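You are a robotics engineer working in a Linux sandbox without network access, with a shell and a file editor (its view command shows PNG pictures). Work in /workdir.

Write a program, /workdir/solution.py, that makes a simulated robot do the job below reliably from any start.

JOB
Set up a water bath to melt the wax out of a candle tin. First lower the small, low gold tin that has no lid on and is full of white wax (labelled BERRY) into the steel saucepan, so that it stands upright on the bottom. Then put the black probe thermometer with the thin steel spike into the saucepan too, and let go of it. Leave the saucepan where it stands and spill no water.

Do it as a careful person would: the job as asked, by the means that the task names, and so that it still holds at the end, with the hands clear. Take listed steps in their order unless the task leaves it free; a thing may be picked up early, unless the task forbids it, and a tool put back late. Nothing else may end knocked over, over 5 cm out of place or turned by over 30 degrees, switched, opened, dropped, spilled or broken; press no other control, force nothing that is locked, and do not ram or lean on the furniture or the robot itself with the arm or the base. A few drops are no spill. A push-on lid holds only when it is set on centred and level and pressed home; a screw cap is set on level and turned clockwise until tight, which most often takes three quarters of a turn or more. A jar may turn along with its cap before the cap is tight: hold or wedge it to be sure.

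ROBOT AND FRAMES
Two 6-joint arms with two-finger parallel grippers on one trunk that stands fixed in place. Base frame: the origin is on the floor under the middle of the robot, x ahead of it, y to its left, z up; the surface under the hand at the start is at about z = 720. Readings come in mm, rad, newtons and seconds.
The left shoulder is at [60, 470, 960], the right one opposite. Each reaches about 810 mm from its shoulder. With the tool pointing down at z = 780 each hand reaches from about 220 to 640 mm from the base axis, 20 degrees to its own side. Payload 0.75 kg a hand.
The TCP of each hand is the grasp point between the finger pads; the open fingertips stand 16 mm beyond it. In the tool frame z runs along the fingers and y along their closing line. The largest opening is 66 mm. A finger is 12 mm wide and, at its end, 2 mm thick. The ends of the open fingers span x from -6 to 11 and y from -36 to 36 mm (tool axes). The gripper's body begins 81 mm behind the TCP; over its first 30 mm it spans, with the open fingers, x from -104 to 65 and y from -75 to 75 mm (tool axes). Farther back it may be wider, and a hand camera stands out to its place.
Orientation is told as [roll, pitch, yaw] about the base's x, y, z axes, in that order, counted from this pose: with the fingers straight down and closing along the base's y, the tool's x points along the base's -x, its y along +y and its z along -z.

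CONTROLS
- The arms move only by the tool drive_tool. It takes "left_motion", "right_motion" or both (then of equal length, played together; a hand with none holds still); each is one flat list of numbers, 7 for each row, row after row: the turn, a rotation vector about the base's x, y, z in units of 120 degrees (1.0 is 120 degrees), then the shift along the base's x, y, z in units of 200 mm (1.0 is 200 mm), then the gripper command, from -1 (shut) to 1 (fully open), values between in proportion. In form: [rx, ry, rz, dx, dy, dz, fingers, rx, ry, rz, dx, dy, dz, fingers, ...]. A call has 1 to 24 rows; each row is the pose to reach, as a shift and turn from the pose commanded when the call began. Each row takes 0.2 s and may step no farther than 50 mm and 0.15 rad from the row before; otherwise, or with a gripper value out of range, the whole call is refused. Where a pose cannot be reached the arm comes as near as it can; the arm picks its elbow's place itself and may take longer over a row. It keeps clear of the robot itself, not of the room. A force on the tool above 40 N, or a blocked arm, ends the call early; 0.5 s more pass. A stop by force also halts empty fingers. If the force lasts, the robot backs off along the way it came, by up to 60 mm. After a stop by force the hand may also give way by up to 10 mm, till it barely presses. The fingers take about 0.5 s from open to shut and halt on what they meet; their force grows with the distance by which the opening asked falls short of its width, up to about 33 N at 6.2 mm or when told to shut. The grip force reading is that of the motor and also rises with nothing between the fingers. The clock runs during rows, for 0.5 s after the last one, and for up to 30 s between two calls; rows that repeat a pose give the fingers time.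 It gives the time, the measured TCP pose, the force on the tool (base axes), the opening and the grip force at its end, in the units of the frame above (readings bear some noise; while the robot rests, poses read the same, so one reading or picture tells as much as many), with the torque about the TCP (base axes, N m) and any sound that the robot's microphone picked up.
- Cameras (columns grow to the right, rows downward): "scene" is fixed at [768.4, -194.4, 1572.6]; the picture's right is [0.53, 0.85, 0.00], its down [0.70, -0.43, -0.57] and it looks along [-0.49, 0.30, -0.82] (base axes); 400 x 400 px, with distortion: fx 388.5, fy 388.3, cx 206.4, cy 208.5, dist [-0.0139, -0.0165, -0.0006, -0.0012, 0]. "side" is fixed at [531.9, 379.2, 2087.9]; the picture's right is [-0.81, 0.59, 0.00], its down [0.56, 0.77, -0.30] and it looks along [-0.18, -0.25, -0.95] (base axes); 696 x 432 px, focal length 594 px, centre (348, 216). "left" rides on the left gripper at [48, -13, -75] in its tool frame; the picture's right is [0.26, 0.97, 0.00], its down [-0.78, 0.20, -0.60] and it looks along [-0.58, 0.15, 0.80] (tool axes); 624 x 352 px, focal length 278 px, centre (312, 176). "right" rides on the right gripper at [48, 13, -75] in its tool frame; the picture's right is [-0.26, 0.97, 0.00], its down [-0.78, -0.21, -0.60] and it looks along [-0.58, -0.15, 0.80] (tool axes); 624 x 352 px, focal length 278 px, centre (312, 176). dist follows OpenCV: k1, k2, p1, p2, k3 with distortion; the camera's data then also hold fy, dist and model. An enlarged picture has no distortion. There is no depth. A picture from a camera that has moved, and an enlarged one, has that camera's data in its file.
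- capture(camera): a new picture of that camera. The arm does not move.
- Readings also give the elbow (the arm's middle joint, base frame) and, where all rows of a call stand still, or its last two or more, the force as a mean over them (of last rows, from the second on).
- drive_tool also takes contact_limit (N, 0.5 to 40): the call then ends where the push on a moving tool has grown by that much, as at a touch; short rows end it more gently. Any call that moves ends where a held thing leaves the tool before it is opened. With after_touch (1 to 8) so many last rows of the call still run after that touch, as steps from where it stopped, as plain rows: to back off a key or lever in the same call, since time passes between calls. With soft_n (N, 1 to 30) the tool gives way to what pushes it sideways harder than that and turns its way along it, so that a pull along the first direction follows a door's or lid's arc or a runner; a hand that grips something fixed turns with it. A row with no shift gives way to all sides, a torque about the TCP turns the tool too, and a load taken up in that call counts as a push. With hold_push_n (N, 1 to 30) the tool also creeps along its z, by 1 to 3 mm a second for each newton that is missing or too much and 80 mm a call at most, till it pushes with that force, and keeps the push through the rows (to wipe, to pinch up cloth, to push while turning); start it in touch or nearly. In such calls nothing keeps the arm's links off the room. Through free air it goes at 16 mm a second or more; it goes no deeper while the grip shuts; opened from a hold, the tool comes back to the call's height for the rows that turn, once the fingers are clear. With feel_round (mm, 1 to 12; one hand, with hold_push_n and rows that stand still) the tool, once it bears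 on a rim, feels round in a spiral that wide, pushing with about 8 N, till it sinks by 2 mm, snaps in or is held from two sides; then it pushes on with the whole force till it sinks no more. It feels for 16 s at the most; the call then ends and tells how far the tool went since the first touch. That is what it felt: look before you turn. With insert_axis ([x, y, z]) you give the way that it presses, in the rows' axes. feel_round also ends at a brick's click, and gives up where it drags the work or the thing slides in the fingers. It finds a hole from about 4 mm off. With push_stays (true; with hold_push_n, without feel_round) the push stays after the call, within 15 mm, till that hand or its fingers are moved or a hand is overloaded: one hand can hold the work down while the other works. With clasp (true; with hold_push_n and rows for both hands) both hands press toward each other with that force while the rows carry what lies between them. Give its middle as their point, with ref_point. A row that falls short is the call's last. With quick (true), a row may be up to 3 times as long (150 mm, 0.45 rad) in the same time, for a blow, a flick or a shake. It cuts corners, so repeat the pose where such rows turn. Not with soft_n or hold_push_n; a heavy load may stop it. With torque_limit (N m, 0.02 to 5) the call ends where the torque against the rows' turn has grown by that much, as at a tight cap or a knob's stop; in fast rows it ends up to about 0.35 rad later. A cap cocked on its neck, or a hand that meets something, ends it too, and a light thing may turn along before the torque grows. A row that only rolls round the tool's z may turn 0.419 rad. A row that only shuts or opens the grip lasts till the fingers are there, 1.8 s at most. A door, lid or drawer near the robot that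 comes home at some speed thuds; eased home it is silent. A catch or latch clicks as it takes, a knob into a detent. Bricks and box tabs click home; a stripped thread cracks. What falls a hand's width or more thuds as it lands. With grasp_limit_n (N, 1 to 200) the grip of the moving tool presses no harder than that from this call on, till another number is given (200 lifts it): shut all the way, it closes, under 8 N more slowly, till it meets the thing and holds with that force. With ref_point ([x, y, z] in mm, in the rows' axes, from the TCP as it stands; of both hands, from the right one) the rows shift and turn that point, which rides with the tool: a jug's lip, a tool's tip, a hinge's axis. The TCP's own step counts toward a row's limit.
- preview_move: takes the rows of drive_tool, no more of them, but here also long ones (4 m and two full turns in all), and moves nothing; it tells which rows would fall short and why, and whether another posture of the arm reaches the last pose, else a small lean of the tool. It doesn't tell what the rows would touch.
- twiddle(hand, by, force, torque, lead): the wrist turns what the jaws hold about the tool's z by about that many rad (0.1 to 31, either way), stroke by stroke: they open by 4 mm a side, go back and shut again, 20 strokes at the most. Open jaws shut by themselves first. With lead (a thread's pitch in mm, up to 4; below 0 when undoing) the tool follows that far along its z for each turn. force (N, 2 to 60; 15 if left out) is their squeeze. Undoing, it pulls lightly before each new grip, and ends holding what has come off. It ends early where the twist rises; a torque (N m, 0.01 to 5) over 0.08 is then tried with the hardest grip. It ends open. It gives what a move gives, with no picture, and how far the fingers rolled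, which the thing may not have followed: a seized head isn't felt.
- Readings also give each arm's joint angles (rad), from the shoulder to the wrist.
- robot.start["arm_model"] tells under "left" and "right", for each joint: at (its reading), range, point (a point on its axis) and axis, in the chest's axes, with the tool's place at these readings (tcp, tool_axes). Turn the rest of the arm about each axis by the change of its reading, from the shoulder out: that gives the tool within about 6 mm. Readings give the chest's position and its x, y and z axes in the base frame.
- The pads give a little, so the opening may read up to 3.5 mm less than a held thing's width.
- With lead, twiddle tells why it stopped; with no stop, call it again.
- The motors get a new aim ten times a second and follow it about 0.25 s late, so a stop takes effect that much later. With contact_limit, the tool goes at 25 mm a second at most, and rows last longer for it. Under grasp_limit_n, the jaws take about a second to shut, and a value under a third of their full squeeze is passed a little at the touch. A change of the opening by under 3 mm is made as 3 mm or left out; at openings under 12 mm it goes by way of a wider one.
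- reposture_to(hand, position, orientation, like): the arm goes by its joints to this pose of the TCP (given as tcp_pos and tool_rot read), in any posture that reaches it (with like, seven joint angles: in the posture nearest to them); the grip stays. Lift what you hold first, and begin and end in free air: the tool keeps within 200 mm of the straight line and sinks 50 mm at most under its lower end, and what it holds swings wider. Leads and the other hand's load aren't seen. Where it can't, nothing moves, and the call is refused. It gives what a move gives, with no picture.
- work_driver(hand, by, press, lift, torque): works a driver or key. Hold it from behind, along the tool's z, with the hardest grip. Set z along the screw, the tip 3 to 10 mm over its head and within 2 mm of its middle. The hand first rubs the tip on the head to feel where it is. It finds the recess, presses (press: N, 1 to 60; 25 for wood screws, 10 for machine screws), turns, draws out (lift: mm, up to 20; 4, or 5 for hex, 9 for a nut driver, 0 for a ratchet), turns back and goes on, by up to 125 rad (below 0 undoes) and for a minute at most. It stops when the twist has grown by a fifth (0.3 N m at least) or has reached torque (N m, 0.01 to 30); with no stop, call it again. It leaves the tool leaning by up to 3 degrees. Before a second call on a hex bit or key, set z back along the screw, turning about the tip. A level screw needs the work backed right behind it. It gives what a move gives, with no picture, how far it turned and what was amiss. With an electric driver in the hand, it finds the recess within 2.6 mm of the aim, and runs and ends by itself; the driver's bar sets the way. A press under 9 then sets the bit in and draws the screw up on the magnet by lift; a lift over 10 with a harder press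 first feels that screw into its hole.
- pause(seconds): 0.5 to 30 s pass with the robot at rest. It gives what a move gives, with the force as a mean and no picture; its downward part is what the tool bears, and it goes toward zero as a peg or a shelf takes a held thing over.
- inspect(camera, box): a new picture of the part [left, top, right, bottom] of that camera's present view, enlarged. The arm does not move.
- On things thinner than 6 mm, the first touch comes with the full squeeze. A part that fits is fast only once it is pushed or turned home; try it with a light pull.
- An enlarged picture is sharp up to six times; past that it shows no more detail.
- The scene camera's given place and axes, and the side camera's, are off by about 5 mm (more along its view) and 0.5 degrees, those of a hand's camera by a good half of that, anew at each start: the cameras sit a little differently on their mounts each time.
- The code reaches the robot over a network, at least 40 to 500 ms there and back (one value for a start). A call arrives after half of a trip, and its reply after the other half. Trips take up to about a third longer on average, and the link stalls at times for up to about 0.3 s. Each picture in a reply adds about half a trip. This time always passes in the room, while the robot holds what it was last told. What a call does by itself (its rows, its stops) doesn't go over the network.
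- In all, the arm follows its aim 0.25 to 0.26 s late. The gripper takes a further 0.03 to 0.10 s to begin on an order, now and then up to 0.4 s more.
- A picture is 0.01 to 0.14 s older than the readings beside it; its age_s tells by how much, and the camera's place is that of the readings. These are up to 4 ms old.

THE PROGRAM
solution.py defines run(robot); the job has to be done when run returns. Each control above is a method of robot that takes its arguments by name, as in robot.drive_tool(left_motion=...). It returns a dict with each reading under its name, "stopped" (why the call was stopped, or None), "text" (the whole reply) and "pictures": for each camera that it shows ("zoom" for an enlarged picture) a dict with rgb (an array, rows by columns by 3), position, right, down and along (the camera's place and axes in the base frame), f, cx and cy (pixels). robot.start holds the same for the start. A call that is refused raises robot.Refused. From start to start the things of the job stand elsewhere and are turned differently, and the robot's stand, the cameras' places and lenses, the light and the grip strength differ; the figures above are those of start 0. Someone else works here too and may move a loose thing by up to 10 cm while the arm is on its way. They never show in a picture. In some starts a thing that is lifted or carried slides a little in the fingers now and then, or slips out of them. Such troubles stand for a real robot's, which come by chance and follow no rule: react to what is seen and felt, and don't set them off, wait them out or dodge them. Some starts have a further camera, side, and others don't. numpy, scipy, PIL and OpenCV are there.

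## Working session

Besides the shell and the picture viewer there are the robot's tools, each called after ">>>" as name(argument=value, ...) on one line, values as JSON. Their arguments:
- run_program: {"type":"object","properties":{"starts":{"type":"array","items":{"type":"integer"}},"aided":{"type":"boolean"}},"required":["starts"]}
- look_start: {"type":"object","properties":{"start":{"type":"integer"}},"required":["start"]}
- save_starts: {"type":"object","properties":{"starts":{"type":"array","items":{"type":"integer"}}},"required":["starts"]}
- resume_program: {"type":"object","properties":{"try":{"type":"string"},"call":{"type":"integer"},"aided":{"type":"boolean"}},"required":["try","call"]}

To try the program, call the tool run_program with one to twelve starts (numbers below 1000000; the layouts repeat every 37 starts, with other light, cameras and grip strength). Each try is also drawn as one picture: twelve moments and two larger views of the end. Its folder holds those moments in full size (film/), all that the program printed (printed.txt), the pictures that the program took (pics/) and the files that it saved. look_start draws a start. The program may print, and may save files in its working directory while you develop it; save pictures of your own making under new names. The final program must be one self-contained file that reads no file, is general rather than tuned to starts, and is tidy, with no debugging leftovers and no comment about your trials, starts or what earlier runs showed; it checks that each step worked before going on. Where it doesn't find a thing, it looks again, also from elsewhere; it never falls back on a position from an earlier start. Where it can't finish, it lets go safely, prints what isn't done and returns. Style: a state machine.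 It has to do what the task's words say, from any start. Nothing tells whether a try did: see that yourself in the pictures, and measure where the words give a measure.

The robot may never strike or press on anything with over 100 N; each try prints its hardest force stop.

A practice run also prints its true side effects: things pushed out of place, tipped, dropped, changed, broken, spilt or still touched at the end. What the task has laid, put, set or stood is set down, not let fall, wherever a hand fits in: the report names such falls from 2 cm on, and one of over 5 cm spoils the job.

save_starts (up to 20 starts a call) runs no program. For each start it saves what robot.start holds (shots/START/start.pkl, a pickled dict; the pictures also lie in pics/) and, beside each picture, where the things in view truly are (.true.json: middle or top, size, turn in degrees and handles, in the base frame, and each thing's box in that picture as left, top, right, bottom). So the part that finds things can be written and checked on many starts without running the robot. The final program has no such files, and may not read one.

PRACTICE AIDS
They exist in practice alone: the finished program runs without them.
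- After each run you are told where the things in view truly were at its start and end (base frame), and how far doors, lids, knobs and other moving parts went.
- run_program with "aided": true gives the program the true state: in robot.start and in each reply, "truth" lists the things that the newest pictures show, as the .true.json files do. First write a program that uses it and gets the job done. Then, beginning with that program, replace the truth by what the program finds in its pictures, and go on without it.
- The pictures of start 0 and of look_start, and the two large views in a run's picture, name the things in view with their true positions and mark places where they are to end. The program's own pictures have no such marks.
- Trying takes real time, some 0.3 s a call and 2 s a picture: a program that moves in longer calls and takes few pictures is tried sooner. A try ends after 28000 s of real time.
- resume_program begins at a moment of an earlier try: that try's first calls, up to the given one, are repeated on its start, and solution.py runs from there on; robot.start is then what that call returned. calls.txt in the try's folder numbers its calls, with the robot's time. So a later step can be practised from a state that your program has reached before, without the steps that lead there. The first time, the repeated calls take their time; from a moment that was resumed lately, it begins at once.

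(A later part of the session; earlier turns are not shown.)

```bash
cd /workdir && cat src/c_arm.py src/d_plan.py
```

```text
# ---------------------------------------------------------------- arms

UPPER_ARM, FOREARM, WRIST_TO_TCP = 305.9, 300.0, 200.0
CROSSING_HEIGHT = TABLE + 165    # of the TCP, clear of the pan and the stand
HEADINGS = np.arange(24) * 15 * DEG
MOST_FRICTION = 7.0              # N, of the upward force that is read without any touch
NEVER = 1e6                      # the cost of what cannot be done


def beyond(value, easy, limit):
    """A cost that is 0 up to easy, grows to 1 at limit, and forbids what lies past it."""
    share = np.maximum((value - easy) / (limit - easy), 0)
    return np.where(share > 1, NEVER, share ** 2)


def lean_and_yaw(axes):
    """Split a tool's orientation into a turn about the vertical and then a lean (rotation vector)."""
    across = np.cross(-UP, axes[:, 2])
    lean = across / np.sinc(np.arccos(np.clip(-axes[2, 2], -1, 1)) / np.pi)
    return lean, bearing((turn(-lean) @ axes @ TOOL_DOWN)[:, 0])


class Arm:
    """One arm. Its readings are corrected by skew, the tilt between the hand as read and as it truly
    is, which is learnt from upright things in its camera and turns with the arm's first joint."""

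    def __init__(self, robot, name, readings):
        self.robot, self.name, self.readings = robot, name, readings
        self.shoulder = np.add(readings["chest position"], readings["arm_model"][name]["point"][1])
        self.skew, self.skew_doubt = np.zeros(3), 3.5 * DEG
        self.asked_opening = FULL_OPENING
        self.sinking_force = 0.0         # what the joints' friction reads as while the hand comes down freely
        self.stops = 0                   # by force; the slip of a load leaves the fingers shut and is not counted
        self.rest = Pose(self.shoulder + [240, 0, 70], TOOL_DOWN)
        self.mount, self.calibrated = None, False
        self.calibrate(readings["pictures"][name])

    @property
    def opening(self):
        return self.readings[self.name + "_opening"]

    @property
    def upward_force(self):
        return self.readings[self.name + "_force"][2]

    @property
    def tool(self):
        at = np.array(self.readings[self.name + "_tcp_pos"], float)
        axes = Rotation.from_euler("xyz", self.readings[self.name + "_tool_rot"]).as_matrix() @ TOOL_DOWN
        return Pose(at, self.correction(at) @ axes)

    def correction(self, at):
        return yawed(bearing(at - self.shoulder)) @ turn(self.skew) @ yawed(-bearing(at - self.shoulder))

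    def as_read(self, tool):
        return Pose(tool.at, np.swapaxes(self.correction(tool.at), -1, -2) @ tool.axes)

    def calibrate(self, picture):
        nominal = self.as_read(self.tool).inverse() @ camera_of(picture)
        mount = true_mount(picture, nominal, self.opening)
        self.mount, self.calibrated = mount or nominal, mount is not None

    def look(self, hidden=()):
        reply = self.robot.capture(camera=self.name)
        self.readings.update(reply)
        picture, tool = reply["pictures"][self.name], self.tool
        if not self.calibrated and self.opening > FULL_OPENING - 2:
            self.calibrate(picture)
        fingers = [tool.points(solid) for solid in finger_solids(self.opening)]
        return View(picture, tool @ self.mount, fingers + list(hidden))

    def learn_tilt(self, seen, error):
        """Put the tilt error (a rotation vector) of a thing that stands level down to the hand."""
        at = self.tool.at
        self.skew = self.skew - yawed(-bearing(at - self.shoulder)) @ error
        self.skew_doubt = max(0.7 * self.skew_doubt, 1.5 * DEG)
        return Pose(at + turn(-error) @ (seen.at - at), turn(-error) @ seen.axes)

    def solids(self):
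        """Rough outlines of the links and the hand, to blank them out of the fixed cameras' pictures."""
        tool, elbow = self.tool, np.array(self.readings[self.name + "_elbow"], float)
        wrist, ball = tool.points([0, 0, -WRIST_TO_TCP]), 55 * np.vstack([np.eye(3), -np.eye(3)])
        body = list(product((-104, 65), (-75, 75), (-81, -130))) + [(0, 0, -WRIST_TO_TCP)]
        return [np.vstack([self.shoulder + ball, elbow + ball]), np.vstack([elbow + ball, wrist + ball]),
                tool.points(body)] + [tool.points(solid) for solid in finger_solids(self.opening)]

    def strain(self, tools):
        """The cost of the arm's posture for each of these tool poses, by how near its limits it comes."""
        axes = self.as_read(tools).axes
        along = axes[..., 2]
        wrist = tools.at - WRIST_TO_TCP * along - self.shoulder
        span = np.linalg.norm(wrist, axis=-1)
        hinge = unit(np.cross(UP, wrist))
        bend = np.arccos(np.clip((UPPER_ARM ** 2 + span ** 2 - FOREARM ** 2) / (2 * UPPER_ARM * span), -1, 1))
        rise = np.arcsin(wrist[..., 2] / span) + bend
        elbow = UPPER_ARM * (np.cos(rise)[..., None] * np.cross(hinge, UP) + np.sin(rise)[..., None] * UP)
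        forearm = unit(wrist - elbow)
        wrist_hinge = unit(np.cross(forearm, along))
        pitch, roll, spin = (np.arccos(np.clip(np.sum(a * b, -1), -1, 1)) for a, b in
                             ((forearm, along), (hinge, wrist_hinge), (wrist_hinge, axes[..., 1])))
        return (6 * beyond(span, 535, 598) + beyond(-rise, -16 * DEG, -9.2 * DEG) + beyond(-pitch, -0.7, -0.3)
                + beyond(roll, 0.4, 1.2) + beyond(spin, 1.2, 2.8))

    def vantage(self, target, distance, yaw):
        """An easy pose, with about this yaw, that has target in the clear between the fingers, or None."""
        outward = unit(np.cross(target - self.shoulder, UP))
        ways = list(product((0, 10, 20, 30), HEADINGS))
        axes = np.array([turn(lean * DEG * outward) @ yawed(yaw + away) @ TOOL_DOWN for lean, away in ways])
        tools = Pose(target - axes @ [-0.3 * distance - 30, 0, distance], axes)
        costs = self.strain(tools) + [(lean / 15) ** 2 + 2 * wrap(away) ** 2 for lean, away in ways]
        return tools[costs.argmin()] if costs.min() < NEVER / 10 else None

    def drive(self, shifts, turns):
        grip, height = 2 * self.asked_opening / FULL_OPENING - 1, self.tool.at[2]
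        rows = np.hstack([np.divide(turns, 120 * DEG), np.divide(shifts, 200), np.full((len(shifts), 1), grip)])
        reply = self.robot.drive_tool(**{self.name + "_motion": rows.ravel().tolist()})
        self.readings.update(reply)
        if self.tool.at[2] < height - 12:
            self.sinking_force = min(self.upward_force, MOST_FRICTION)
        self.stops += reply["stopped"] is not None and self.opening > 5
        return reply["stopped"] is None

    def fingers(self, opening):
        self.asked_opening = opening
        return self.drive(np.zeros((3, 3)), np.zeros((3, 3)))

    def nudge(self, shift):
        return self.drive([shift], [np.zeros(3)])

    def path(self, start, goal, step):
        """Poses from start to goal, at most step apart, turning the way that the wrist allows."""
        ends = []
        for pose in (start, goal):
            lean, yaw = lean_and_yaw(pose.axes)
            azimuth = bearing(pose.at - self.shoulder)
            ends.append(np.concatenate([pose.at, lean, [azimuth + wrap(yaw - azimuth)]]))
        way = ends[1] - ends[0]
        count = int(max(np.linalg.norm(way[:3]) / step, (np.linalg.norm(way[3:6]) + abs(way[6])) / 0.12)) + 1
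        rows = np.linspace(ends[0], ends[1], count + 1)
        return Pose(rows[:, :3], turn(rows[:, 3:6]) @ yawed(rows[:, 6]) @ TOOL_DOWN)

    def glide(self, goal, step):
        """Ask for the move from the present pose to goal."""
        path = self.path(self.as_read(self.tool), self.as_read(goal), step)
        for first in range(0, len(path.at) - 1, 22):
            rows = path[first + 1:first + 23]
            if not self.drive(rows.at - path.at[first], turn_of(rows.axes @ path.axes[first].T)):
                return False
        return True

    def miss(self, goal):
        """How far the tool is from goal, in place and in angle."""
        tool = self.tool
        return np.linalg.norm(goal.at - tool.at), np.linalg.norm(turn_of(goal.axes @ tool.axes.T))

    def move(self, goal, within=10.0, step=35.0):
        """Go to goal; the soft joints fall short, so ask again for what is left. False if it was stopped."""
        for _ in range(3 if within > 5 else 7):
            shift, angle = self.miss(goal)
            if shift < within and angle < (1.2 + 0.4 * within) * DEG:
                break
            if not self.glide(goal, step):
                return False
        return True

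    def descend(self, goal, within):
        """Come down to goal; False if the hand meets something on the way.
        Its height matters little, so the joints are spared from turning back for it."""
        for _ in range(6):
            if not self.glide(goal, 12) or self.upward_force > MOST_FRICTION + 4:
                return False
            along = goal.axes[:, 2]
            short = (goal.at - self.tool.at) @ along
            if -8 < short < 3:
                goal = goal.shifted(-short * along)
            shift, angle = self.miss(goal)
            if shift < within and angle < 2 * DEG:
                break
        return True

    def sink(self, depth):
        """Go down in short steps, by depth at most. If the hand meets something, ease off it and say so."""
        floor = self.tool.at[2] - depth
        for _ in range(int(depth / 3) + 8):
            height = self.tool.at[2]
            if height < floor + 0.8:
                break
            if not self.nudge(-np.clip(height - floor, 1.5, 3) * UP):
                return True
            push = self.upward_force - self.sinking_force
            if push > 4 and height - self.tool.at[2] < 1.2:
                self.nudge(min(push / 2, 6) * UP)
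                return True
        return False

    def travel(self, goal, height, within=10.0):
        """Rise to height, cross over to goal and come down on it. False if it was stopped."""
        return (self.move(self.tool.raised_to(height)) and self.move(goal.raised_to(height), max(within, 15))
                and self.move(goal, within))

    def back_off(self, distance):
        tool = self.tool
        self.move(tool.shifted(-distance * tool.axes[:, 2]), step=15)

    def park(self):
        """Go to the side, out of the way of the other arm and of the cameras. False if already there."""
        if self.miss(self.rest)[0] < 40:
            return False
        self.travel(self.rest, CROSSING_HEIGHT, 30)
        return True


# ---------------------------------------------------------------- planning

STAND_FRONT, STAND_UNDERSIDE, STAND_TOP = 178.0, 772.0, 835.0
MAP_MIDDLE, MAP_HALF, MAP_STEP = np.array([420.0, 0.0, TABLE]), 420.0, 4.0
RELAY_COST = 3.0
WIDE_OPENING = {Tin: FULL_OPENING, Probe: 50.0}
NARROW_OPENING = {Tin: FULL_OPENING, Probe: 29.0}


def approach_opening(thing, pose):
    return WIDE_OPENING[thing] - 14 * thing.is_aloft(pose)


def hand_points(opening):
    """Points on the outside of the fingers, the camera and the gripper's body, in the tool frame."""
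    points = [(x, sign * (opening / 2 + y), z) for sign in (1, -1) for z, xs, y in (
        (FINGERTIP, (-2, 10), 4.5), (-12, (-12, 14), 16), (-35, (-21, 17), 22), (-58, (-29, 20), 27)) for x in xs]
    points += [(x, y, -66) for x in (45, 65) for y in (-25, 25)]
    points += [(x, y, -81) for x in (-104, -70, -35, 0, 35, 65) for y in (-75, 75)]
    return np.array(points + [(x, y, -81) for x in (-104, 65) for y in (-37, 0, 37)], float)


def body_points(thing):
    if thing is Tin:
        return circle(TIN_RADIUS, 0, 12)
    return np.array([(s - PROBE_GRIP, y, 0) for s in (0, 40, 80) for y in (-10, 10)]
                    + [(s - PROBE_GRIP, 0, 0) for s in (110, 140, 170, PROBE_LENGTH)], float)


def half_chord(radius, offset):
    return np.sqrt(radius ** 2 - offset ** 2)


def leaning_poses(pan, offset, heading, run, inside=True, tip_down=True):
    """Poses of the thermometer leaning on the rim, along a line that passes the pan's axis by offset.
    Its low end lies run beyond the rim, on the pan's bottom or else on the table."""
    rim = -half_chord(PAN_LIP, offset) if inside else half_chord(PAN_OUTER, offset)
    end, under_end, under_rim = (Probe.TIP, 2.0, PROBE_AXIS) if tip_down else (Probe.REAR, 6.0, 2.0)
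    height = PAN_FLOOR * inside + under_end
    slope = np.arctan2(PAN_RIM - height, run) + np.arcsin(under_rim / np.hypot(PAN_RIM - height, run))
    axes = turn(slope[:, None] * ACROSS) @ yawed(0.0 if tip_down else np.pi)
    foot = np.stack([rim + run, offset, np.full_like(run, height)], -1)
    return Pose(pan.at, yawed(heading)) @ Pose(foot - axes @ end, axes)


def leaning_families(pan):
    """All the ways in which the thermometer may come to lean on the pan, one array of poses for each kind."""
    for inside, tip_down in product((True, False), repeat=2):
        offset, heading, run = combinations(np.arange(-63, 64, 3.5), np.arange(144) * 2.5 * DEG,
                                            np.arange(115 if tip_down else 55, 172, 4))
        fit = run < half_chord(PAN_LIP, offset) + half_chord(PAN_INNER, offset) if inside else run > 0
        yield leaning_poses(pan, offset[fit], heading[fit], run[fit], inside, tip_down)


def holds(thing):
    """Ways to hold a thing, as tool poses in its frame, with their costs."""
    if thing is Tin:
        ways = product((0,), (0, -5, 5, -10, 10, -15, 15, -25, 25, -35, 35, -45, 45), (0, -4, 4))
        grip, depth = np.array([0, 0, 14.0]), 5.0
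    else:
        ways = product((0, 180), (-35, -25, -14, -7, 0, 7, 14, 21), (0, -5, 5, -10, 10, -15, 15))
        grip, depth = np.array([0, 0, PROBE_AXIS]), 6.5
    tips, poses, costs = hand_points(WIDE_OPENING[thing]), [], []
    for yaw, pitch, roll in ways:
        axes = Rotation.from_euler("zxy", [yaw, roll, -pitch], degrees=True).as_matrix() @ TOOL_DOWN
        pose = Pose(grip - axes @ [PAD, 0, FINGERTIP - depth], axes)
        poses.append(pose.shifted(max(0.0, -pose.points(tips)[:, 2].min()) * UP))
        costs.append((pitch / 10) ** 2 + (roll / 5) ** 2 if thing is Tin
                     else ((pitch - 9) / 14) ** 2 + (roll / 7) ** 2 + 2 * (yaw != 0))
    return Pose.stack(poses), np.array(costs)


class World:
    """Where the things were last seen, and which parts of the table are bare."""

    def __init__(self):
        self.where = {}
        self.room = None

    def map_table(self, views):
        """How far each place is from the table's edge and from clutter; the job's things are kept apart."""
        bare = cluttered = False
        for view in views:
            for thing, pose in self.where.items():
                for solid in thing.solids(12.0):
                    view.hide(pose.points(solid))
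            _, channels = view.from_above(MAP_MIDDLE, MAP_HALF, MAP_STEP)
            roughness = cv2.morphologyEx(np.nan_to_num(channels), cv2.MORPH_GRADIENT, np.ones((5, 5))).max(-1)
            glare = (channels @ LIGHT > 0) & (roughness < 0.16)
            wood = glare | ((foreign(channels) < 0) & (np.abs(channels @ GOLD) < 0.1))
            bare, cluttered = bare | wood, cluttered | (np.isfinite(channels).all(-1) & ~wood)
        _, parts, sizes, _ = cv2.connectedComponentsWithStats(cv2.erode(bare.astype(np.uint8), None))
        top = (parts > 0) & (sizes[parts, cv2.CC_STAT_AREA] > 0.3 * sizes[1:, cv2.CC_STAT_AREA].max(initial=0))
        table = np.zeros(bare.shape, np.uint8)
        if top.any():
            cv2.fillConvexPoly(table, cv2.convexHull(cv2.findNonZero(top.astype(np.uint8))), 1)
        self.room = MAP_STEP * cv2.distanceTransform(table & (bare | ~cluttered), cv2.DIST_L2, 5)

    def room_at(self, points):
        cells = np.clip((points[..., :2] - MAP_MIDDLE[:2] + MAP_HALF) / MAP_STEP, 0, len(self.room) - 1)
        cells = np.round(cells).astype(int)
        return self.room[cells[..., 0], cells[..., 1]]

    def from_pan(self, point):
        return np.linalg.norm((point - self.where[Pan].at)[:2])

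    def in_pan(self, thing, pose):
        if thing is not Probe:
            return self.from_pan(pose.at) < PAN_OUTER
        foot = min(pose.points([Probe.REAR, Probe.TIP]), key=lambda end: end[2])
        return Probe.is_aloft(pose) and self.from_pan(foot) < PAN_OUTER

    def shift_pan(self, pose):
        """Note the pan's new place; what stands in it goes along. Gives the shift."""
        shift = pose.at - self.where[Pan].at
        for thing in [thing for thing, known in self.where.items() if self.in_pan(thing, known)]:
            self.where[thing] = self.where[thing].shifted(shift)
        return shift

    def from_overhangs(self, points, underside=-np.inf):
        """How far points are from the pan's handle, taken down to the table, and the stand, down to underside."""
        pan, height = self.where[Pan], points[..., 2]
        handle = pan.points([[PAN_OUTER + 15, 0, 0], [HANDLE_END - 15, 0, 0]])[:, :2]
        return np.minimum(np.max([points[..., 0] - STAND_FRONT, height - STAND_TOP, underside - height], 0),
                          np.maximum(segment_distance(points[..., :2], *handle) - 18, height - pan.at[2] - PAN_RIM))

    def clearance(self, points, carried, underside=-np.inf):
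        """How far points are from the overhangs, and from the pan and the other thing, taken down to the table."""
        pan = self.where[Pan]
        flat, height = points[..., :2], points[..., 2] - pan.at[2]
        wall = np.abs(np.linalg.norm(flat - pan.at[:2], axis=-1) - (PAN_OUTER + PAN_INNER) / 2)
        gaps = [self.from_overhangs(points, underside),
                np.maximum(wall - (PAN_OUTER - PAN_INNER) / 2, height - PAN_RIM)]
        if carried is not Tin and Tin in self.where:
            tin = self.where[Tin].at
            gaps.append(np.maximum(np.linalg.norm(flat - tin[:2], axis=-1) - TIN_RADIUS,
                                   points[..., 2] - tin[2] - TIN_HEIGHT))
        if carried is not Probe and Probe in self.where:
            ends = self.where[Probe].points([Probe.REAR, Probe.TIP])[:, :2]
            gaps.append(np.maximum(segment_distance(flat, *ends) - 8, height - 2 * PROBE_AXIS))
        return np.min(gaps, 0)

    def hand_cost(self, arm, tools, thing, opening):
        """The cost of each tool pose for the arm's posture, there and above, and for its clearance."""
        cost = arm.strain(tools) + 0.3 * arm.strain(tools.shifted(70 * UP))
        open_ = cost < NEVER / 10
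        gap = self.clearance(tools[open_].points(hand_points(opening)), thing, STAND_UNDERSIDE).min(-1)
        cost[open_] += 4 * beyond(-gap, -20, -2)
        return cost

    def way_out(self, arm, thing, hold):
        """The least level shift after which nothing overhangs the hand's load."""
        load = arm.tool.points(hold.local(body_points(thing)))
        if self.from_overhangs(load).min() > 12:
            return np.zeros(3)
        shifts = np.pad(square_grid(90, 10).reshape(-1, 2), ((0, 0), (0, 1)))
        tools, loads = Pose(arm.tool.at + shifts, np.tile(arm.tool.axes, (len(shifts), 1, 1))), load + shifts[:, None]
        gap = np.minimum(self.clearance(loads, thing), self.room_at(loads) + 10).min(-1)
        costs = np.linalg.norm(shifts, axis=1) + 8 * np.maximum(20 - gap, 0) + 5 * arm.strain(tools)
        return shifts[costs.argmin()]

    def crossing_height(self, arm, goal, thing, hold):
        """The lowest height at which the hand and its load get to goal well clear of everything."""
        load = hold.local(body_points(thing))
        for height in np.arange(TABLE + 60, CROSSING_HEIGHT, 15):
            path = arm.path(arm.tool.raised_to(height), goal.raised_to(height), 12)
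            points = path.points(np.vstack([load, hand_points(arm.opening)]))
            gap = min(self.clearance(points, thing).min(), points[..., 2].min() - TABLE - 10)
            if gap > 18 and self.room_at(path.points(load)).min() > 10:
                return height
        return CROSSING_HEIGHT

    def places_in_pan(self, thing):
        """Poses in which the thing may rest in the pan, with their costs."""
        pan = self.where[Pan]
        if thing is Tin:
            off, side, yaw = combinations((12, 18, 24), HEADINGS[::2], HEADINGS)
            spots = pan.at + off[:, None] * (yawed(side) @ AHEAD) + PAN_FLOOR * UP
            return Pose(spots, yawed(yaw)), (24 - off) / 8
        offset, heading, spare = combinations(np.arange(-28, 29, 4), HEADINGS, (9, 5))
        poses = leaning_poses(pan, offset, heading, half_chord(PAN_LIP, offset) + half_chord(PAN_INNER - spare, offset))
        line = poses.points(np.linspace(Probe.REAR, Probe.TIP, 40))[..., :2]
        off, to_tin = (np.linalg.norm(line - other.at[:2], axis=-1).min(-1) for other in (pan, self.where[Tin]))
        to_handle = np.linalg.norm(line[:, 0] - pan.points(PAN_OUTER * AHEAD)[:2], axis=-1)
        return poses, ((off / 32) ** 2 + (9 - spare) / 2.5 + 2 * beyond(TIN_RADIUS - to_tin, -18, -5)
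                       + beyond(-to_handle, -60, -30))

    def places_on_table(self, thing, arms):
        """Free places that all these arms come near: poses by place and heading, with their costs."""
        spots = np.pad(square_grid(260, 20).reshape(-1, 2), ((0, 0), (0, 1))) + MAP_MIDDLE
        near = np.max([np.linalg.norm((spots - arm.shoulder)[:, :2], axis=1) for arm in arms], 0) < 645
        beside_pan = np.linalg.norm((spots - self.where[Pan].at)[:, :2], axis=1) > PAN_OUTER
        spots = spots[near & beside_pan & (self.room_at(spots) > 20)]
        shape = (len(spots), len(HEADINGS))
        poses = Pose(np.broadcast_to(spots[:, None], shape + (3,)), np.broadcast_to(yawed(HEADINGS), shape + (3, 3)))
        points = poses.points(body_points(thing))
        gap = np.minimum(self.room_at(points), self.clearance(points, thing)).min(-1)
        return poses, 3 * beyond(-gap, -55, -12)

    def pick_costs(self, arm, thing, ways):
        """For each hold, the cheapest frame of the thing (the round tin has many) to take it by, and its cost.
        The arm errs most along its reach, so the fingers, which barely span the tin, had better close across it."""
        seen = self.where[thing]
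        poses = Pose.stack([Pose(seen.at, yawed(yaw)) for yaw in HEADINGS] if thing is Tin else [seen])
        tools, opening = poses[:, None] @ ways, approach_opening(thing, seen)
        beside = np.array([[PAD, sign * (opening / 2 + 14), FINGERTIP] for sign in (1, -1)])
        crowding = np.clip(1 - self.room_at(tools.points(beside)) / 12, 0, 1).sum(-1)
        costs = self.hand_cost(arm, tools, thing, opening) + 0.7 * crowding
        if thing is Tin:
            costs += np.cos(bearing(tools.axes[..., 1]) - bearing(seen.at - arm.shoulder)) ** 2
        return poses[costs.argmin(0)], costs.min(0)

    def place_costs(self, arm, thing, places, costs, ways):
        """The cost of setting the thing down, for each place and each hold."""
        total = np.full(costs.shape + (len(ways.at),), NEVER)
        fit = costs < NEVER / 10
        total[fit] = costs[fit][:, None] + self.hand_cost(arm, places[fit][:, None] @ ways, thing,
                                                          NARROW_OPENING[thing])
        return total

    def best_place_in_pan(self, arm, thing, hold):
        """The best place for a thing that is in the hand, sparing needless turns; None if there is none."""
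        places, costs = self.places_in_pan(thing)
        turning = np.linalg.norm(turn_of(places.axes @ hold.axes @ arm.tool.axes.T), axis=-1)
        total = self.place_costs(arm, thing, places, costs + 0.2 * turning, Pose.stack([hold]))[:, 0]
        return places[total.argmin()] if total.min() < NEVER / 10 else None

    def plan(self, thing, arms):
        """The next carry: into the pan, or to a place on the table from which it can be taken there."""
        ways, way_costs = holds(thing)
        in_pan, in_pan_costs = self.places_in_pan(thing)
        picks = {arm: self.pick_costs(arm, thing, ways) for arm in arms}
        finish = {arm: self.place_costs(arm, thing, in_pan, in_pan_costs, ways) + way_costs for arm in arms}
        options = []
        for arm in arms:
            total = finish[arm] + picks[arm][1]
            place, way = np.unravel_index(total.argmin(), total.shape)
            options.append(Carry(total.min(), arm, picks[arm][0][way], ways[way], in_pan[place], True))
        if all(option.cost > RELAY_COST for option in options):
            spots, spot_costs = self.places_on_table(thing, arms)
            if spot_costs.size:
                there = {arm: self.place_costs(arm, thing, spots, spot_costs / 2, ways) for arm in arms}
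                onward = np.min([(there[arm] + finish[arm].min(0)).min(-1) for arm in arms], 0)
                if thing is Tin:
                    onward = onward.min(1, keepdims=True)
                for arm in arms:
                    total = there[arm] + onward[..., None] + picks[arm][1] + way_costs + RELAY_COST
                    spot, heading, way = np.unravel_index(total.argmin(), total.shape)
                    options.append(Carry(total.min(), arm, picks[arm][0][way], ways[way], spots[spot, heading], False))
        return min((option for option in options if option.cost < NEVER / 10), key=lambda o: o.cost, default=None)


@dataclass
class Carry:
    cost: float
    arm: Arm
    source: Pose                 # the thing where it is taken
    hold: Pose                   # the tool in the thing's frame
    place: Pose                  # the thing where it is set down
    into_pan: bool
    tries: int = 0
    may_press: bool = False      # it is seen to have no buttons underneath
```

```bash
cd /workdir && cat src/e_job.py
```

```text
# ---------------------------------------------------------------- the job

GRIPPED_OPENING = {Tin: (48.0, 62.0), Probe: (12.0, 26.0)}
MOST_SLIDE = {Tin: 10.0, Probe: 4.0}
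HEADROOM = {Tin: 16.0, Probe: 35.0}              # under the stand or the pan's handle
# The stages of an approach: the hand's height over its grip, how exactly it goes there,
# and how far from where it was expected the thing may then be seen.
STAGES = {Tin: ((110, 8, 35), (72, 5, 20), (40, 2.5, 20), (21, 2.5, 8), (3, 2.5, 8)),
          Probe: ((110, 8, 35), (65, 5, 20), (32, 2.5, 20), (8, 2.5, 8))}
LOOKOUTS = [np.array([x, side * y, TABLE]) for side in (-1, 1)
            for x, y in ((330, 330), (510, 330), (510, 110), (330, 110))]
MOST_STEPS, MOST_STOPS, MOST_SWEEPS, MOST_DOUBTS = 220, 8, 2, 4


class Job:
    """The state machine. Each state is a method that returns the next one, or None at the end."""

    def __init__(self, robot):
        self.robot, self.readings = robot, dict(robot.start)
        self.arms = [Arm(robot, name, self.readings) for name in ("left", "right")]
        self.fixed_cameras = [name for name in ("scene", "side") if name in robot.start["pictures"]]
        self.world = World()
        self.where = self.world.where
        self.to_do = [Tin, Probe]
        self.carry = None
        self.pan_seen_by = None
        self.misses = []                 # things, and places where a hand's camera did not find them
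        self.sweeps = 0
        self.doubts = 0                  # how often a thing was put back as a precaution

    @property
    def thing(self):
        return self.to_do[0]

    @property
    def arm(self):
        return self.carry.arm

    @property
    def missing(self):
        return [thing for thing in [Pan] + self.to_do if thing not in self.where]

    def run(self):
        state, steps = self.survey, 0
        try:
            while state and steps < MOST_STEPS and sum(arm.stops for arm in self.arms) < MOST_STOPS:
                state, steps = state(), steps + 1
        except self.robot.Refused as refusal:
            print("A call was refused:", refusal)
        self.finish()

    def finish(self):
        """Set down whatever is held, clear the hands and tell how things stand."""
        if self.to_do and self.carry and self.holding():
            self.put_back()
            self.let_go()
        for arm in self.arms:
            arm.park()
        if self.to_do:
            print("Not done: not seen to be in the saucepan:", ", ".join(thing.name for thing in self.to_do))
        else:
            print("Done: the tin stands in the saucepan and the thermometer leans in it.")

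    # ---- seeing

    def fixed_view(self, camera):
        reply = self.robot.capture(camera=camera)
        self.readings.update(reply)
        return View(reply["pictures"][camera], hidden=[solid for arm in self.arms for solid in arm.solids()])

    def find_with_fixed(self, camera, view, thing):
        """Rough places in the whole view, each tested in an enlarged picture.
        One where a hand has missed the thing comes last, and after two misses it is left out."""
        def misses_at(pose):
            return sum(what is thing and np.linalg.norm((pose.at - at)[:2]) < 25 for what, at in self.misses)

        height, width = view.channels.shape[:2]
        for rough in sorted(thing.candidates(view, MAP_MIDDLE, 330, 5), key=misses_at):
            outline = view.project(rough.points(drum(thing.size, 2 * thing.middle)))
            box = np.clip([outline.min(0), outline.max(0)], 0, [width, height]).astype(int)
            if np.min(box[1] - box[0]) < 16 or misses_at(rough) > 1:
                continue
            zoom = View(self.robot.inspect(camera=camera, box=box.ravel().tolist())["pictures"]["zoom"])
            fit = locate(zoom, thing, rough.at, 20, thing.spread(0, 0), 1)
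            if fit:
                return Pan.with_handle(view, fit.pose) if thing is Pan else fit.pose
        return None

    def find_with_hand(self, arm, view, thing, near, learn=True):
        """The thing as this hand's camera sees it near the given pose, or None."""
        if thing.is_aloft(near):
            return self.find_leaning(view, near)
        spread = thing.spread(10, arm.skew_doubt if learn else 0)
        fit = best_fit(view, thing, [near], spread, least_seen=0.05 if thing is Pan else 0.25)
        if thing is Probe and (fit is None or fit.support < 0.8):
            fit = better(fit, best_fit(view, thing, thing.variants(near), spread))
        if fit is None or fit.support < 0.8:
            fit = better(fit, locate(view, thing, near.at, 110, spread))
        if fit is None:
            return None
        if fit.seen < 0.25:              # enough to tell that it has not been moved, but no more
            return near
        pose = fit.pose
        if learn and fit.seen > 0.5:
            error = np.cross(UP, pose.axes[:, 2])
            if thing is Probe:
                error = pose.axes[:, 1] * (error @ pose.axes[:, 1])
            pose = arm.learn_tilt(pose, error)
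            view.camera = arm.tool @ arm.mount
        pose = thing.levelled(pose)
        return pose if thing is Probe else Pose(pose.at, near.axes)

    def look_down(self, arm, target, distance, away=0.0):
        """Bring this hand's camera over target, turned by about away; its view, or None."""
        goal = arm.vantage(target, distance, lean_and_yaw(arm.tool.axes)[1] + away)
        if goal is None:
            return None
        self.make_way(arm)
        arm.asked_opening = FULL_OPENING
        return arm.look() if arm.travel(goal, CROSSING_HEIGHT, 6) else None

    def find_leaning(self, view, guess):
        """The thermometer where it leans on the pan's rim (or only seems to, and lies beside it), or None."""
        pan, spread = self.where[Pan], [6, 6, 5, 0, 0.05, 0.08]
        fit = guess and best_fit(view, ProbeAloft, ProbeAloft.variants(guess), spread)
        if not fit or fit.support < 0.7:
            starts = [pose for poses in leaning_families(pan) for pose in ProbeAloft.likeliest(view, poses, 3)]
            fit = better(fit, best_fit(view, ProbeAloft, starts, spread, least_seen=0.8))
        if fit is None or self.world.in_pan(Probe, fit.pose):
            return fit and fit.pose
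        flat = locate(view, Probe, np.append(fit.pose.at[:2], pan.at[2]), 90, Probe.spread(10, 0.03))
        if flat and flat.support > fit.support:
            return Probe.levelled(flat.pose)
        return fit.pose if fit.support > Probe.least_support else None

    def find_tin_in_pan(self, view):
        """The tin if it stands upright on the pan's bottom, or None."""
        bottom = self.where[Pan].at + PAN_FLOOR * UP
        fit = locate(view, Tin, bottom, 60, Tin.spread(5, 0.03), 3)
        if fit is None or abs(fit.pose.at[2] - bottom[2]) > 10 or fit.pose.axes[2, 2] < np.cos(8 * DEG):
            return None
        return Tin.levelled(fit.pose) if self.world.in_pan(Tin, fit.pose) else None

    def look_into_pan(self, arm, things):
        """Note the places of the pan and of these things in it, looking from other sides too if need be.
        Gives what was not seen."""
        unseen = [Pan] + things
        for away in (0.0, 1.0, -2.0):
            view = self.look_down(arm, self.where[Pan].at + PAN_RIM * UP, 120, away)
            pan = view and self.find_with_hand(arm, view, Pan, self.where[Pan])
            if pan:
                self.world.shift_pan(pan)
                self.pan_seen_by = arm
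                poses = {thing: self.find_tin_in_pan(view) if thing is Tin
                         else self.find_leaning(view, self.where.get(Probe)) for thing in unseen if thing is not Pan}
                self.where.update({thing: pose for thing, pose in poses.items() if pose})
                unseen = [thing for thing, pose in poses.items() if not pose]
            if not unseen:
                break
        return unseen

    def forget(self, things):
        for thing in things:
            self.where.pop(thing, None)
            if thing is Pan:
                self.pan_seen_by = None

    def note_miss(self, thing):
        self.misses.append((thing, self.where[thing].at))
        self.forget([thing])

    def look_again(self):
        """The state in which to look for a thing that is no longer under the hand."""
        near_pan = self.world.from_pan(self.arm.tool.at) < PAN_OUTER + (25 if self.thing is Tin else 150)
        return self.recover if near_pan else self.search

    def holding(self):
        low, high = GRIPPED_OPENING[self.thing]
        return self.arm.asked_opening == 0 and low < self.arm.opening < high

    def check_hold(self, view):
        """Note how the thing now sits in the fingers and blank it out of the view. False if it was not seen."""
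        held = self.arm.tool @ self.carry.hold.inverse()
        look = ProbeAloft if self.thing is Probe else Tin
        spread = [4, 1.5, 3, 0, 0.08, 0.02] if self.thing is Probe else [4, 4, 4, 0.06, 0.06, 0]
        slid = [held.shifted(-share * MOST_SLIDE[self.thing] * UP) for share in (0.7, 1.5)]
        swung = [held @ Pose(np.zeros(3), turn(angle * ACROSS)) for angle in (-0.4, -0.2, 0.2, 0.4)]
        fit = best_fit(view, look, [held], spread)
        for starts in (slid, swung):
            fit = better(fit, best_fit(view, look, starts, spread))
        if fit:
            held = fit.pose
            self.carry.hold = held.inverse() @ self.arm.tool
        for solid in self.thing.solids(3.0):
            view.hide(held.points(solid))
        return fit is not None

    # ---- moving

    def nearest_arm(self, point):
        return min(self.arms, key=lambda arm: np.linalg.norm(point - arm.shoulder))

    def make_way(self, arm):
        for other in self.arms:
            if other is not arm:
                other.park()

    def above_place(self):
        """The hand's pose before it lowers its load. A spike enters the pan well short of the far wall."""
        carry = self.carry
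        if not carry.into_pan:
            return (carry.place @ carry.hold).shifted(35 * UP)
        short = yawed(carry.place.yaw) @ AHEAD * (20 if self.thing is Probe else 0)
        return (carry.place @ carry.hold).shifted((PAN_RIM + 15) * UP - short)

    def touch_down(self):
        """Sink till the thing is felt to rest or, if it may not be pressed, to just short of its place."""
        arm, carry = self.arm, self.carry
        above = arm.tool.at[2] - (carry.place @ carry.hold).at[2]
        return arm.sink(above + 18 if carry.may_press else above - 5) or not carry.may_press

    def let_go(self):
        self.where[self.thing] = self.arm.tool @ self.carry.hold.inverse()
        self.arm.fingers(NARROW_OPENING[self.thing])
        self.arm.back_off(70)

    # ---- states

    def survey(self):
        """Find whatever is not known, with the fixed cameras."""
        views = []
        for camera in self.fixed_cameras:
            views.append(self.fixed_view(camera))
            for thing in self.missing:
                pose = self.find_with_fixed(camera, views[-1], thing)
                if pose:
                    self.where[thing] = pose
        if self.missing:
            return self.search
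        if self.world.room is None or self.misses:
            self.world.map_table(views)
        return self.plan

    def search(self):
        """Clear the fixed cameras' view; if that was done, go over the table with the hands' cameras."""
        if any([arm.park() for arm in self.arms]):
            return self.survey
        self.sweeps += 1
        if self.sweeps > MOST_SWEEPS:
            return None
        for target in LOOKOUTS:
            arm = self.nearest_arm(target)
            view = self.look_down(arm, target, 165)
            for thing in self.missing if view else ():
                fit = locate(view, thing, target, 170, thing.spread(10, arm.skew_doubt), 3)
                if fit:
                    pose = thing.levelled(fit.pose)
                    self.where[thing] = Pan.with_handle(view, pose) if thing is Pan else pose
            if not self.missing:
                return self.survey
        return self.recover if self.missing == [self.thing] else self.search

    def plan(self):
        """Choose the next carry: which arm, which hold and which place."""
        if self.missing:
            return self.survey
        if self.world.in_pan(self.thing, self.where[self.thing]):
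            print(f"The {self.thing.name} has fallen into the saucepan before it could be set down.")
            return self.check_pan
        carry = self.world.plan(self.thing, self.arms)
        if carry is None:
            self.forget([self.thing])
            return self.search
        self.carry, self.sweeps = carry, 0
        self.make_way(carry.arm)
        return self.view_pan if carry.into_pan and self.pan_seen_by is not carry.arm else self.approach

    def view_pan(self):
        """The hand that is to fill the pan sees it first, while nothing in the fingers hides it."""
        if Pan in self.look_into_pan(self.arm, [] if self.thing is Tin else [Tin]):
            self.note_miss(Pan)
        return self.plan

    def approach(self):
        """Come down on the thing in stages, looking at each, till the open fingers stand around it."""
        arm, carry, thing = self.arm, self.carry, self.thing
        arm.asked_opening = approach_opening(thing, carry.source)
        for stage, (height, within, leeway) in enumerate(STAGES[thing]):
            grip = carry.source @ carry.hold
            goal = grip.shifted(-height * grip.axes[:, 2])
            if stage == 0:
                arrived = arm.travel(goal.shifted(25 * goal.axes[:, 0]), CROSSING_HEIGHT, within)
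            else:
                arrived = arm.descend(goal, within)
            if arrived and height < 10:
                arm.sink(arm.tool.at[2] - grip.at[2] + 3 * thing.is_aloft(carry.source))
            view = arm.look()
            seen = self.find_with_hand(arm, view, thing, carry.source, learn=stage in (1, 2))
            if seen is None:
                self.note_miss(thing)
                break
            moved = np.linalg.norm((seen.at - carry.source.at)[:2]) + 40 * abs(wrap(seen.yaw - carry.source.yaw))
            self.where[thing] = carry.source = seen
            carry.may_press = carry.may_press or thing is Tin or Probe.shows_buttons(view, seen)
            if moved > leeway or not arrived:
                break
        else:
            return self.grasp
        arm.back_off(max(100 - height, 0))
        return self.plan if seen else self.look_again()

    def grasp(self):
        """Shut the fingers, which centres the thing between them, lift it a little and see that it sits deep."""
        arm, carry, planned = self.arm, self.carry, self.carry.hold
        arm.fingers(0.0)
        if not self.holding():
            return self.lost
        hold = carry.source.inverse() @ arm.tool
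        carry.hold = hold.shifted(-hold.axes[:, 1] * ((hold.at - planned.at) @ hold.axes[:, 1]))
        way_out = self.world.way_out(arm, self.thing, carry.hold)
        arm.move(arm.tool.shifted((HEADROOM[self.thing] if way_out.any() else 35) * UP), step=15)
        seen = self.check_hold(arm.look())
        if not self.holding():
            return self.lost
        firm = seen and (planned.at - carry.hold.at) @ planned.axes[:, 2] < MOST_SLIDE[self.thing]
        if not firm and self.doubts < MOST_DOUBTS:
            self.doubts += 1
            return self.put_back
        carry.source = carry.source.shifted(way_out)
        arm.move(arm.tool.shifted(way_out), 6, step=20)
        return self.bring if self.holding() else self.lost

    def bring(self):
        """Carry the thing to just above its place, as low as is safe, and check hold and pan from there."""
        arm, carry, thing = self.arm, self.carry, self.thing
        carry.tries += 1
        if carry.into_pan:
            carry.place = self.world.best_place_in_pan(arm, thing, carry.hold)
        elif abs(carry.source.at[2] - TABLE) < 15:
            carry.place = Pose(np.append(carry.place.at[:2], carry.source.at[2]), carry.place.axes)
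        if carry.place is None or carry.tries > 3:
            return self.put_back
        goal = self.above_place()
        arrived = arm.travel(goal, self.world.crossing_height(arm, goal, thing, carry.hold), 30)
        view = arm.look()
        if not self.holding():
            return self.lost
        self.check_hold(view)
        if not arrived:
            return self.bring
        pan = self.find_with_hand(arm, view, Pan, self.where[Pan]) if carry.into_pan else None
        if pan:
            shift = self.world.shift_pan(pan)
            carry.place = carry.place.shifted(shift)
            return self.set_down if np.linalg.norm(shift) < 25 else self.bring
        if carry.into_pan and self.doubts < MOST_DOUBTS:
            self.doubts, self.pan_seen_by = self.doubts + 2, None
            return self.put_back
        return self.set_down

    def set_down(self):
        """Lower the thing, making up for any slide in the fingers, till it rests."""
        arm, carry, outline = self.arm, self.carry, body_points(self.thing)
        if carry.into_pan and np.linalg.norm((self.above_place().at - arm.tool.at)[:2]) > 12:
            arm.move(self.above_place(), 20)
        for _ in range(3):
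            goal = carry.place @ carry.hold
            arrived = arm.descend(goal.shifted(10 * UP), 2.5)
            view = arm.look()
            if not self.holding():
                return self.release if arm.miss(goal)[0] < 15 else self.lost
            self.check_hold(view)
            astray = (arm.tool @ carry.hold.inverse()).points(outline) - carry.place.points(outline)
            in_line = np.abs(astray - astray[:, 2].mean() * UP).max() < 7
            if in_line or not arrived:
                break
        resting = not arrived and in_line and astray[:, 2].mean() < 5
        if resting or (arrived and self.touch_down()) or not self.holding():
            return self.release
        arm.move(arm.tool.raised_to(CROSSING_HEIGHT + 20))
        return self.bring

    def put_back(self):
        """Set the thing down where it was taken, to begin afresh."""
        arm, carry = self.arm, self.carry
        carry.place, carry.into_pan = carry.source, False
        goal = (carry.place @ carry.hold).shifted(12 * UP)
        if arm.miss(goal)[0] > 45:
            arm.travel(goal.shifted(25 * UP), CROSSING_HEIGHT + 20)
        if not self.holding():
            return self.lost
        if arm.descend(goal, 3):
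            self.touch_down()
        return self.release

    def release(self):
        self.let_go()
        if self.carry.into_pan:
            return self.check_pan
        arm, thing = self.arm, self.thing
        seen = self.find_with_hand(arm, arm.look(), thing, thing.levelled(self.where.pop(thing)), learn=False)
        if seen:
            self.where[thing] = seen
        return self.plan

    def lost(self):
        """The fingers are empty: the thing has slipped out, or was missed."""
        arm = self.arm
        arm.fingers(NARROW_OPENING[self.thing])
        arm.move(arm.tool.raised_to(CROSSING_HEIGHT))
        self.forget([self.thing])
        return self.look_again()

    def recover(self):
        """See whether the thing has fallen into or against the pan."""
        unseen = self.look_into_pan(self.pan_seen_by or self.nearest_arm(self.where[Pan].at), [self.thing])
        self.forget(unseen)
        return self.search if unseen else self.plan

    def check_pan(self):
        """A step counts as done only when the pan is seen to hold all that it should by now."""
        expected = [Tin] if self.thing is Tin else [Tin, Probe]
        unseen = self.look_into_pan(self.pan_seen_by or self.nearest_arm(self.where[Pan].at), expected)
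        if self.thing in unseen:
            self.forget({Pan, self.thing} & set(unseen))
            return self.search
        if not self.world.in_pan(self.thing, self.where[self.thing]):
            return self.plan
        if self.thing is Probe:
            self.to_do = unseen
            return None
        self.to_do.remove(Tin)
        return self.plan


def run(robot):
    Job(robot).run()
```

```bash
cd /workdir && cat lg.sh res.py && cat src/z_dev.py && ls -d tries/* 2>/dev/null | tail -30; ls
```

```text
#!/bin/bash
sed 's/  */ /g; s/\[ /[/g; s/\. / /g; s/\.\]/]/g; s/ \]/]/g' /workdir/runs/$1/log.txt | cut -c1-175
import sys,glob,re
# brief digest of a batch of runs
for d in sorted(glob.glob('/workdir/runs/%s_start*'%sys.argv[1]),key=lambda x:int(x.split('start')[-1])):
    L=open(d+'/log.txt').read().split('\n'); out=[]
    for l in L:
        if l.startswith('=='):
            w=l.split(); out.append({'survey':'S','plan':'','view_pan':'V','approach':' A'+(w[3][0]+w[4][0] if len(w)>4 else ''),'grasp':'G','bring':'B','set_down':'D','release':'R','check_pan':'C','finish':' F'}.get(w[1],' <'+w[1]+'>'))
        elif re.search(r'op [\d.]+ \S',l): out.append(' !'+re.split(r'op [\d.]+ ',l)[1][:28]+'! ')
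    print(d.split('start')[-1],''.join(out),'|',open(d+'/printed.txt').read().strip().replace('\n',' ')[:70] if 'Done' not in open(d+'/printed.txt').read() else '')


# ---- dev hook
import pickle, time, traceback
np.set_printoptions(precision=1, suppress=True, linewidth=170)
_log = open("log.txt", "w"); _n = [0]; _job = [None]; _views = []; _moves = []
def L(*a): print(*a, file=_log, flush=True)
_init = View.__init__
def _vi(self, picture, camera=None, hidden=()):
    _init(self, picture, camera, hidden); self.rgb = picture["rgb"]; _n[0] += 1; self.n = _n[0]
    _views.append(({k: v for k, v in picture.items()}, self.camera.at, self.camera.axes, [np.array(h) for h in hidden]))
    self.im = np.ascontiguousarray(np.asarray(self.rgb)[:, :, ::-1]).copy(); cv2.imwrite("o%03d.jpg" % self.n, self.im)
View.__init__ = _vi
_bf = best_fit; _fe = fit_edges; _all = []; _calls = []
def fit_edges(*a):
    f = _fe(*a); _all.append(f); return f
def best_fit(view, thing, starts, spread, *a, **k):
    _all.clear(); starts = list(starts); f = _bf(view, thing, starts, spread, *a, **k)
    if not starts: L('  no starts'); return f
    g = f or max(_all, key=lambda x: x.support)
    _calls.append((view.n, thing.__name__, [(s.at, s.axes) for s in starts], list(spread), (g.pose.at, g.pose.axes), bool(f)))
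    m = thing.edges(g.pose.local(view.camera.at))
    for u in view.project(g.pose.points(m[:, :3])):
        if np.all(np.abs(u) < 5000): cv2.circle(view.im, tuple(np.round(u * 16).astype(int)), 14, (0, 255, 0) if f else (0, 0, 255), -1, cv2.LINE_AA, 4)
    cv2.imwrite("o%03d.jpg" % view.n, view.im)
    L("  fit o%03d %s %s sup %.2f seen %.2f" % (view.n, thing.name[:5], "ok" if f else "NO", g.support, g.seen), g.pose.at, "d", g.pose.at - starts[0].at, "n", g.pose.axes[:2, 2] / DEG, "yaw %.0f" % (g.pose.yaw / DEG))
    return f
_dr = Arm.drive; DROP = None; _left = [0]
def _drive(self, shifts, turns, *a, **k):
    if DROP and _seq[-1] in ("bring", "set_down") and _job[0].thing.__name__ == DROP and _job[0].carry.into_pan and _left[0] >= 0:
        _left[0] -= len(shifts)
        if _left[0] < 0:
            m = len(shifts) + _left[0] + 1; _dr(self, shifts[:m], turns[:m]); L("    TEST OPENING at", self.tool.at); print("test opening at", self.tool.at, "from pan %.0f" % _job[0].world.from_pan(self.tool.at))
            self.asked_opening = self.opening + 9; _dr(self, np.zeros((1, 3)), np.zeros((1, 3))); self.asked_opening = 0.0; _dr(self, np.zeros((3, 3)), np.zeros((3, 3)))
            return False
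    r0 = {k: v for k, v in self.readings.items() if k.startswith(self.name)}; t0 = self.tool; ok = _dr(self, shifts, turns, *a, **k); t1 = self.tool; r = self.readings
    L("    %s t%.0f cmd" % (self.name[0], r["t"]), np.array(shifts[-1]), np.array(turns[-1]) / DEG, "got", t1.at - t0.at, turn_of(t1.axes @ t0.axes.T) / DEG, "at", t1.at, "F", np.round(r[self.name + "_force"]).astype(int), "op %.1f" % self.opening, r["stopped"] or "")
    _moves.append((self.name, np.array(shifts), np.array(turns), r0, {k: v for k, v in r.items() if k.startswith(self.name)}, r['stopped']))
    return ok
Arm.drive = _drive
_seq = []
def _wrap(name):
    f = getattr(Job, name)
    def g(self):
        c = self.carry; _seq.append(name); _job[0] = self
        L("== %s t%.0f" % (name, self.readings["t"]), *([c.arm.name, self.to_do and self.thing.name, "cost %.1f" % c.cost, "src", c.source.at, "hold", c.hold.at, turn_of(c.hold.axes @ TOOL_DOWN) / DEG] + (["place", c.place.at, "%.0f" % (c.place.yaw / DEG)] if c.place else []) + ["skew", c.arm.skew / DEG] if c else []))
        r = f(self)
        if name == "finish":
            odd = [s for s in _seq if s not in ("survey", "plan", "view_pan", "approach", "grasp", "bring", "set_down", "release", "check_pan", "finish")]
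            print("t%.0f" % self.readings["t"], "surveys", _seq.count("survey"), "approaches", _seq.count("approach"), "grasps", _seq.count("grasp"), *odd)
        return r
    setattr(Job, name, g)
for _name in "survey search plan view_pan approach grasp bring set_down release put_back lost recover check_pan finish".split(): _wrap(_name)
_main = run
def run(robot):
    if not {"scene", "left", "right"} <= set(robot.start.get("pictures", {})) or "arm_model" not in robot.start:
        st = robot.start; st.setdefault("arm_model", {'left': {'point': [[60.0, 470.0, -48.0], [60.0, 470.0, 0.0]]}, 'right': {'point': [[60.0, -470.0, -48.1], [60.0, -470.0, 0.0]]}}); pics = dict(st.get("pictures", {}))
        for cam in ("scene", "side", "left", "right"):
            try: r = robot.capture(camera=cam); pics.update(r["pictures"]); st.update(r)
            except robot.Refused: pass
        st["pictures"] = pics; print("resumed", sorted(pics))
    _left[0] = int(np.random.default_rng(int(robot.start['pictures']['scene']['rgb'].sum())).integers(9, 27))
    try: _main(robot)
    except Exception: L(traceback.format_exc()); raise
    finally: pickle.dump({"views": _views, "calls": _calls, "moves": _moves, "model": robot.start["arm_model"]}, open("views.pkl", "wb"))
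__pycache__
dev.py
devlib.py
dg.sh
e1.py
e10.py
e11.py
e12.py
e13.py
e14.py
e15.py
e16.py
e17.py
e18.py
e2.py
e3.py
e4.py
e5.py
e6.py
e7.py
e8.py
e9.py
edit.py
ev.sh
final_v1.py
lg.sh
lib0.py
mk.sh
mont.py
p0.py
pics
res.py
runs
shots
slides.py
solution.py
src
src_v1
src_v2
src_v3
src_v4
src_v5
start0
t1.py
t2.py
t3.py
t4.py
t5.py
t6.py
t7.py
t8.py
t9.py
tools_list.py
u1.py
u10.py
u11.py
u12.py
u13.py
u14.py
u15.py
u16.py
u17.py
u18.py
u19.py
u2.py
u20.py
u21.py
u22.py
u23.py
u24.py
u25.py
u26.py
u27.py
u28.py
u29.py
u3.py
u30.py
u31.py
u32.py
u4.py
u5.py
u6.py
u7.py
u8.py
u9.py
v
wax.pkl
```

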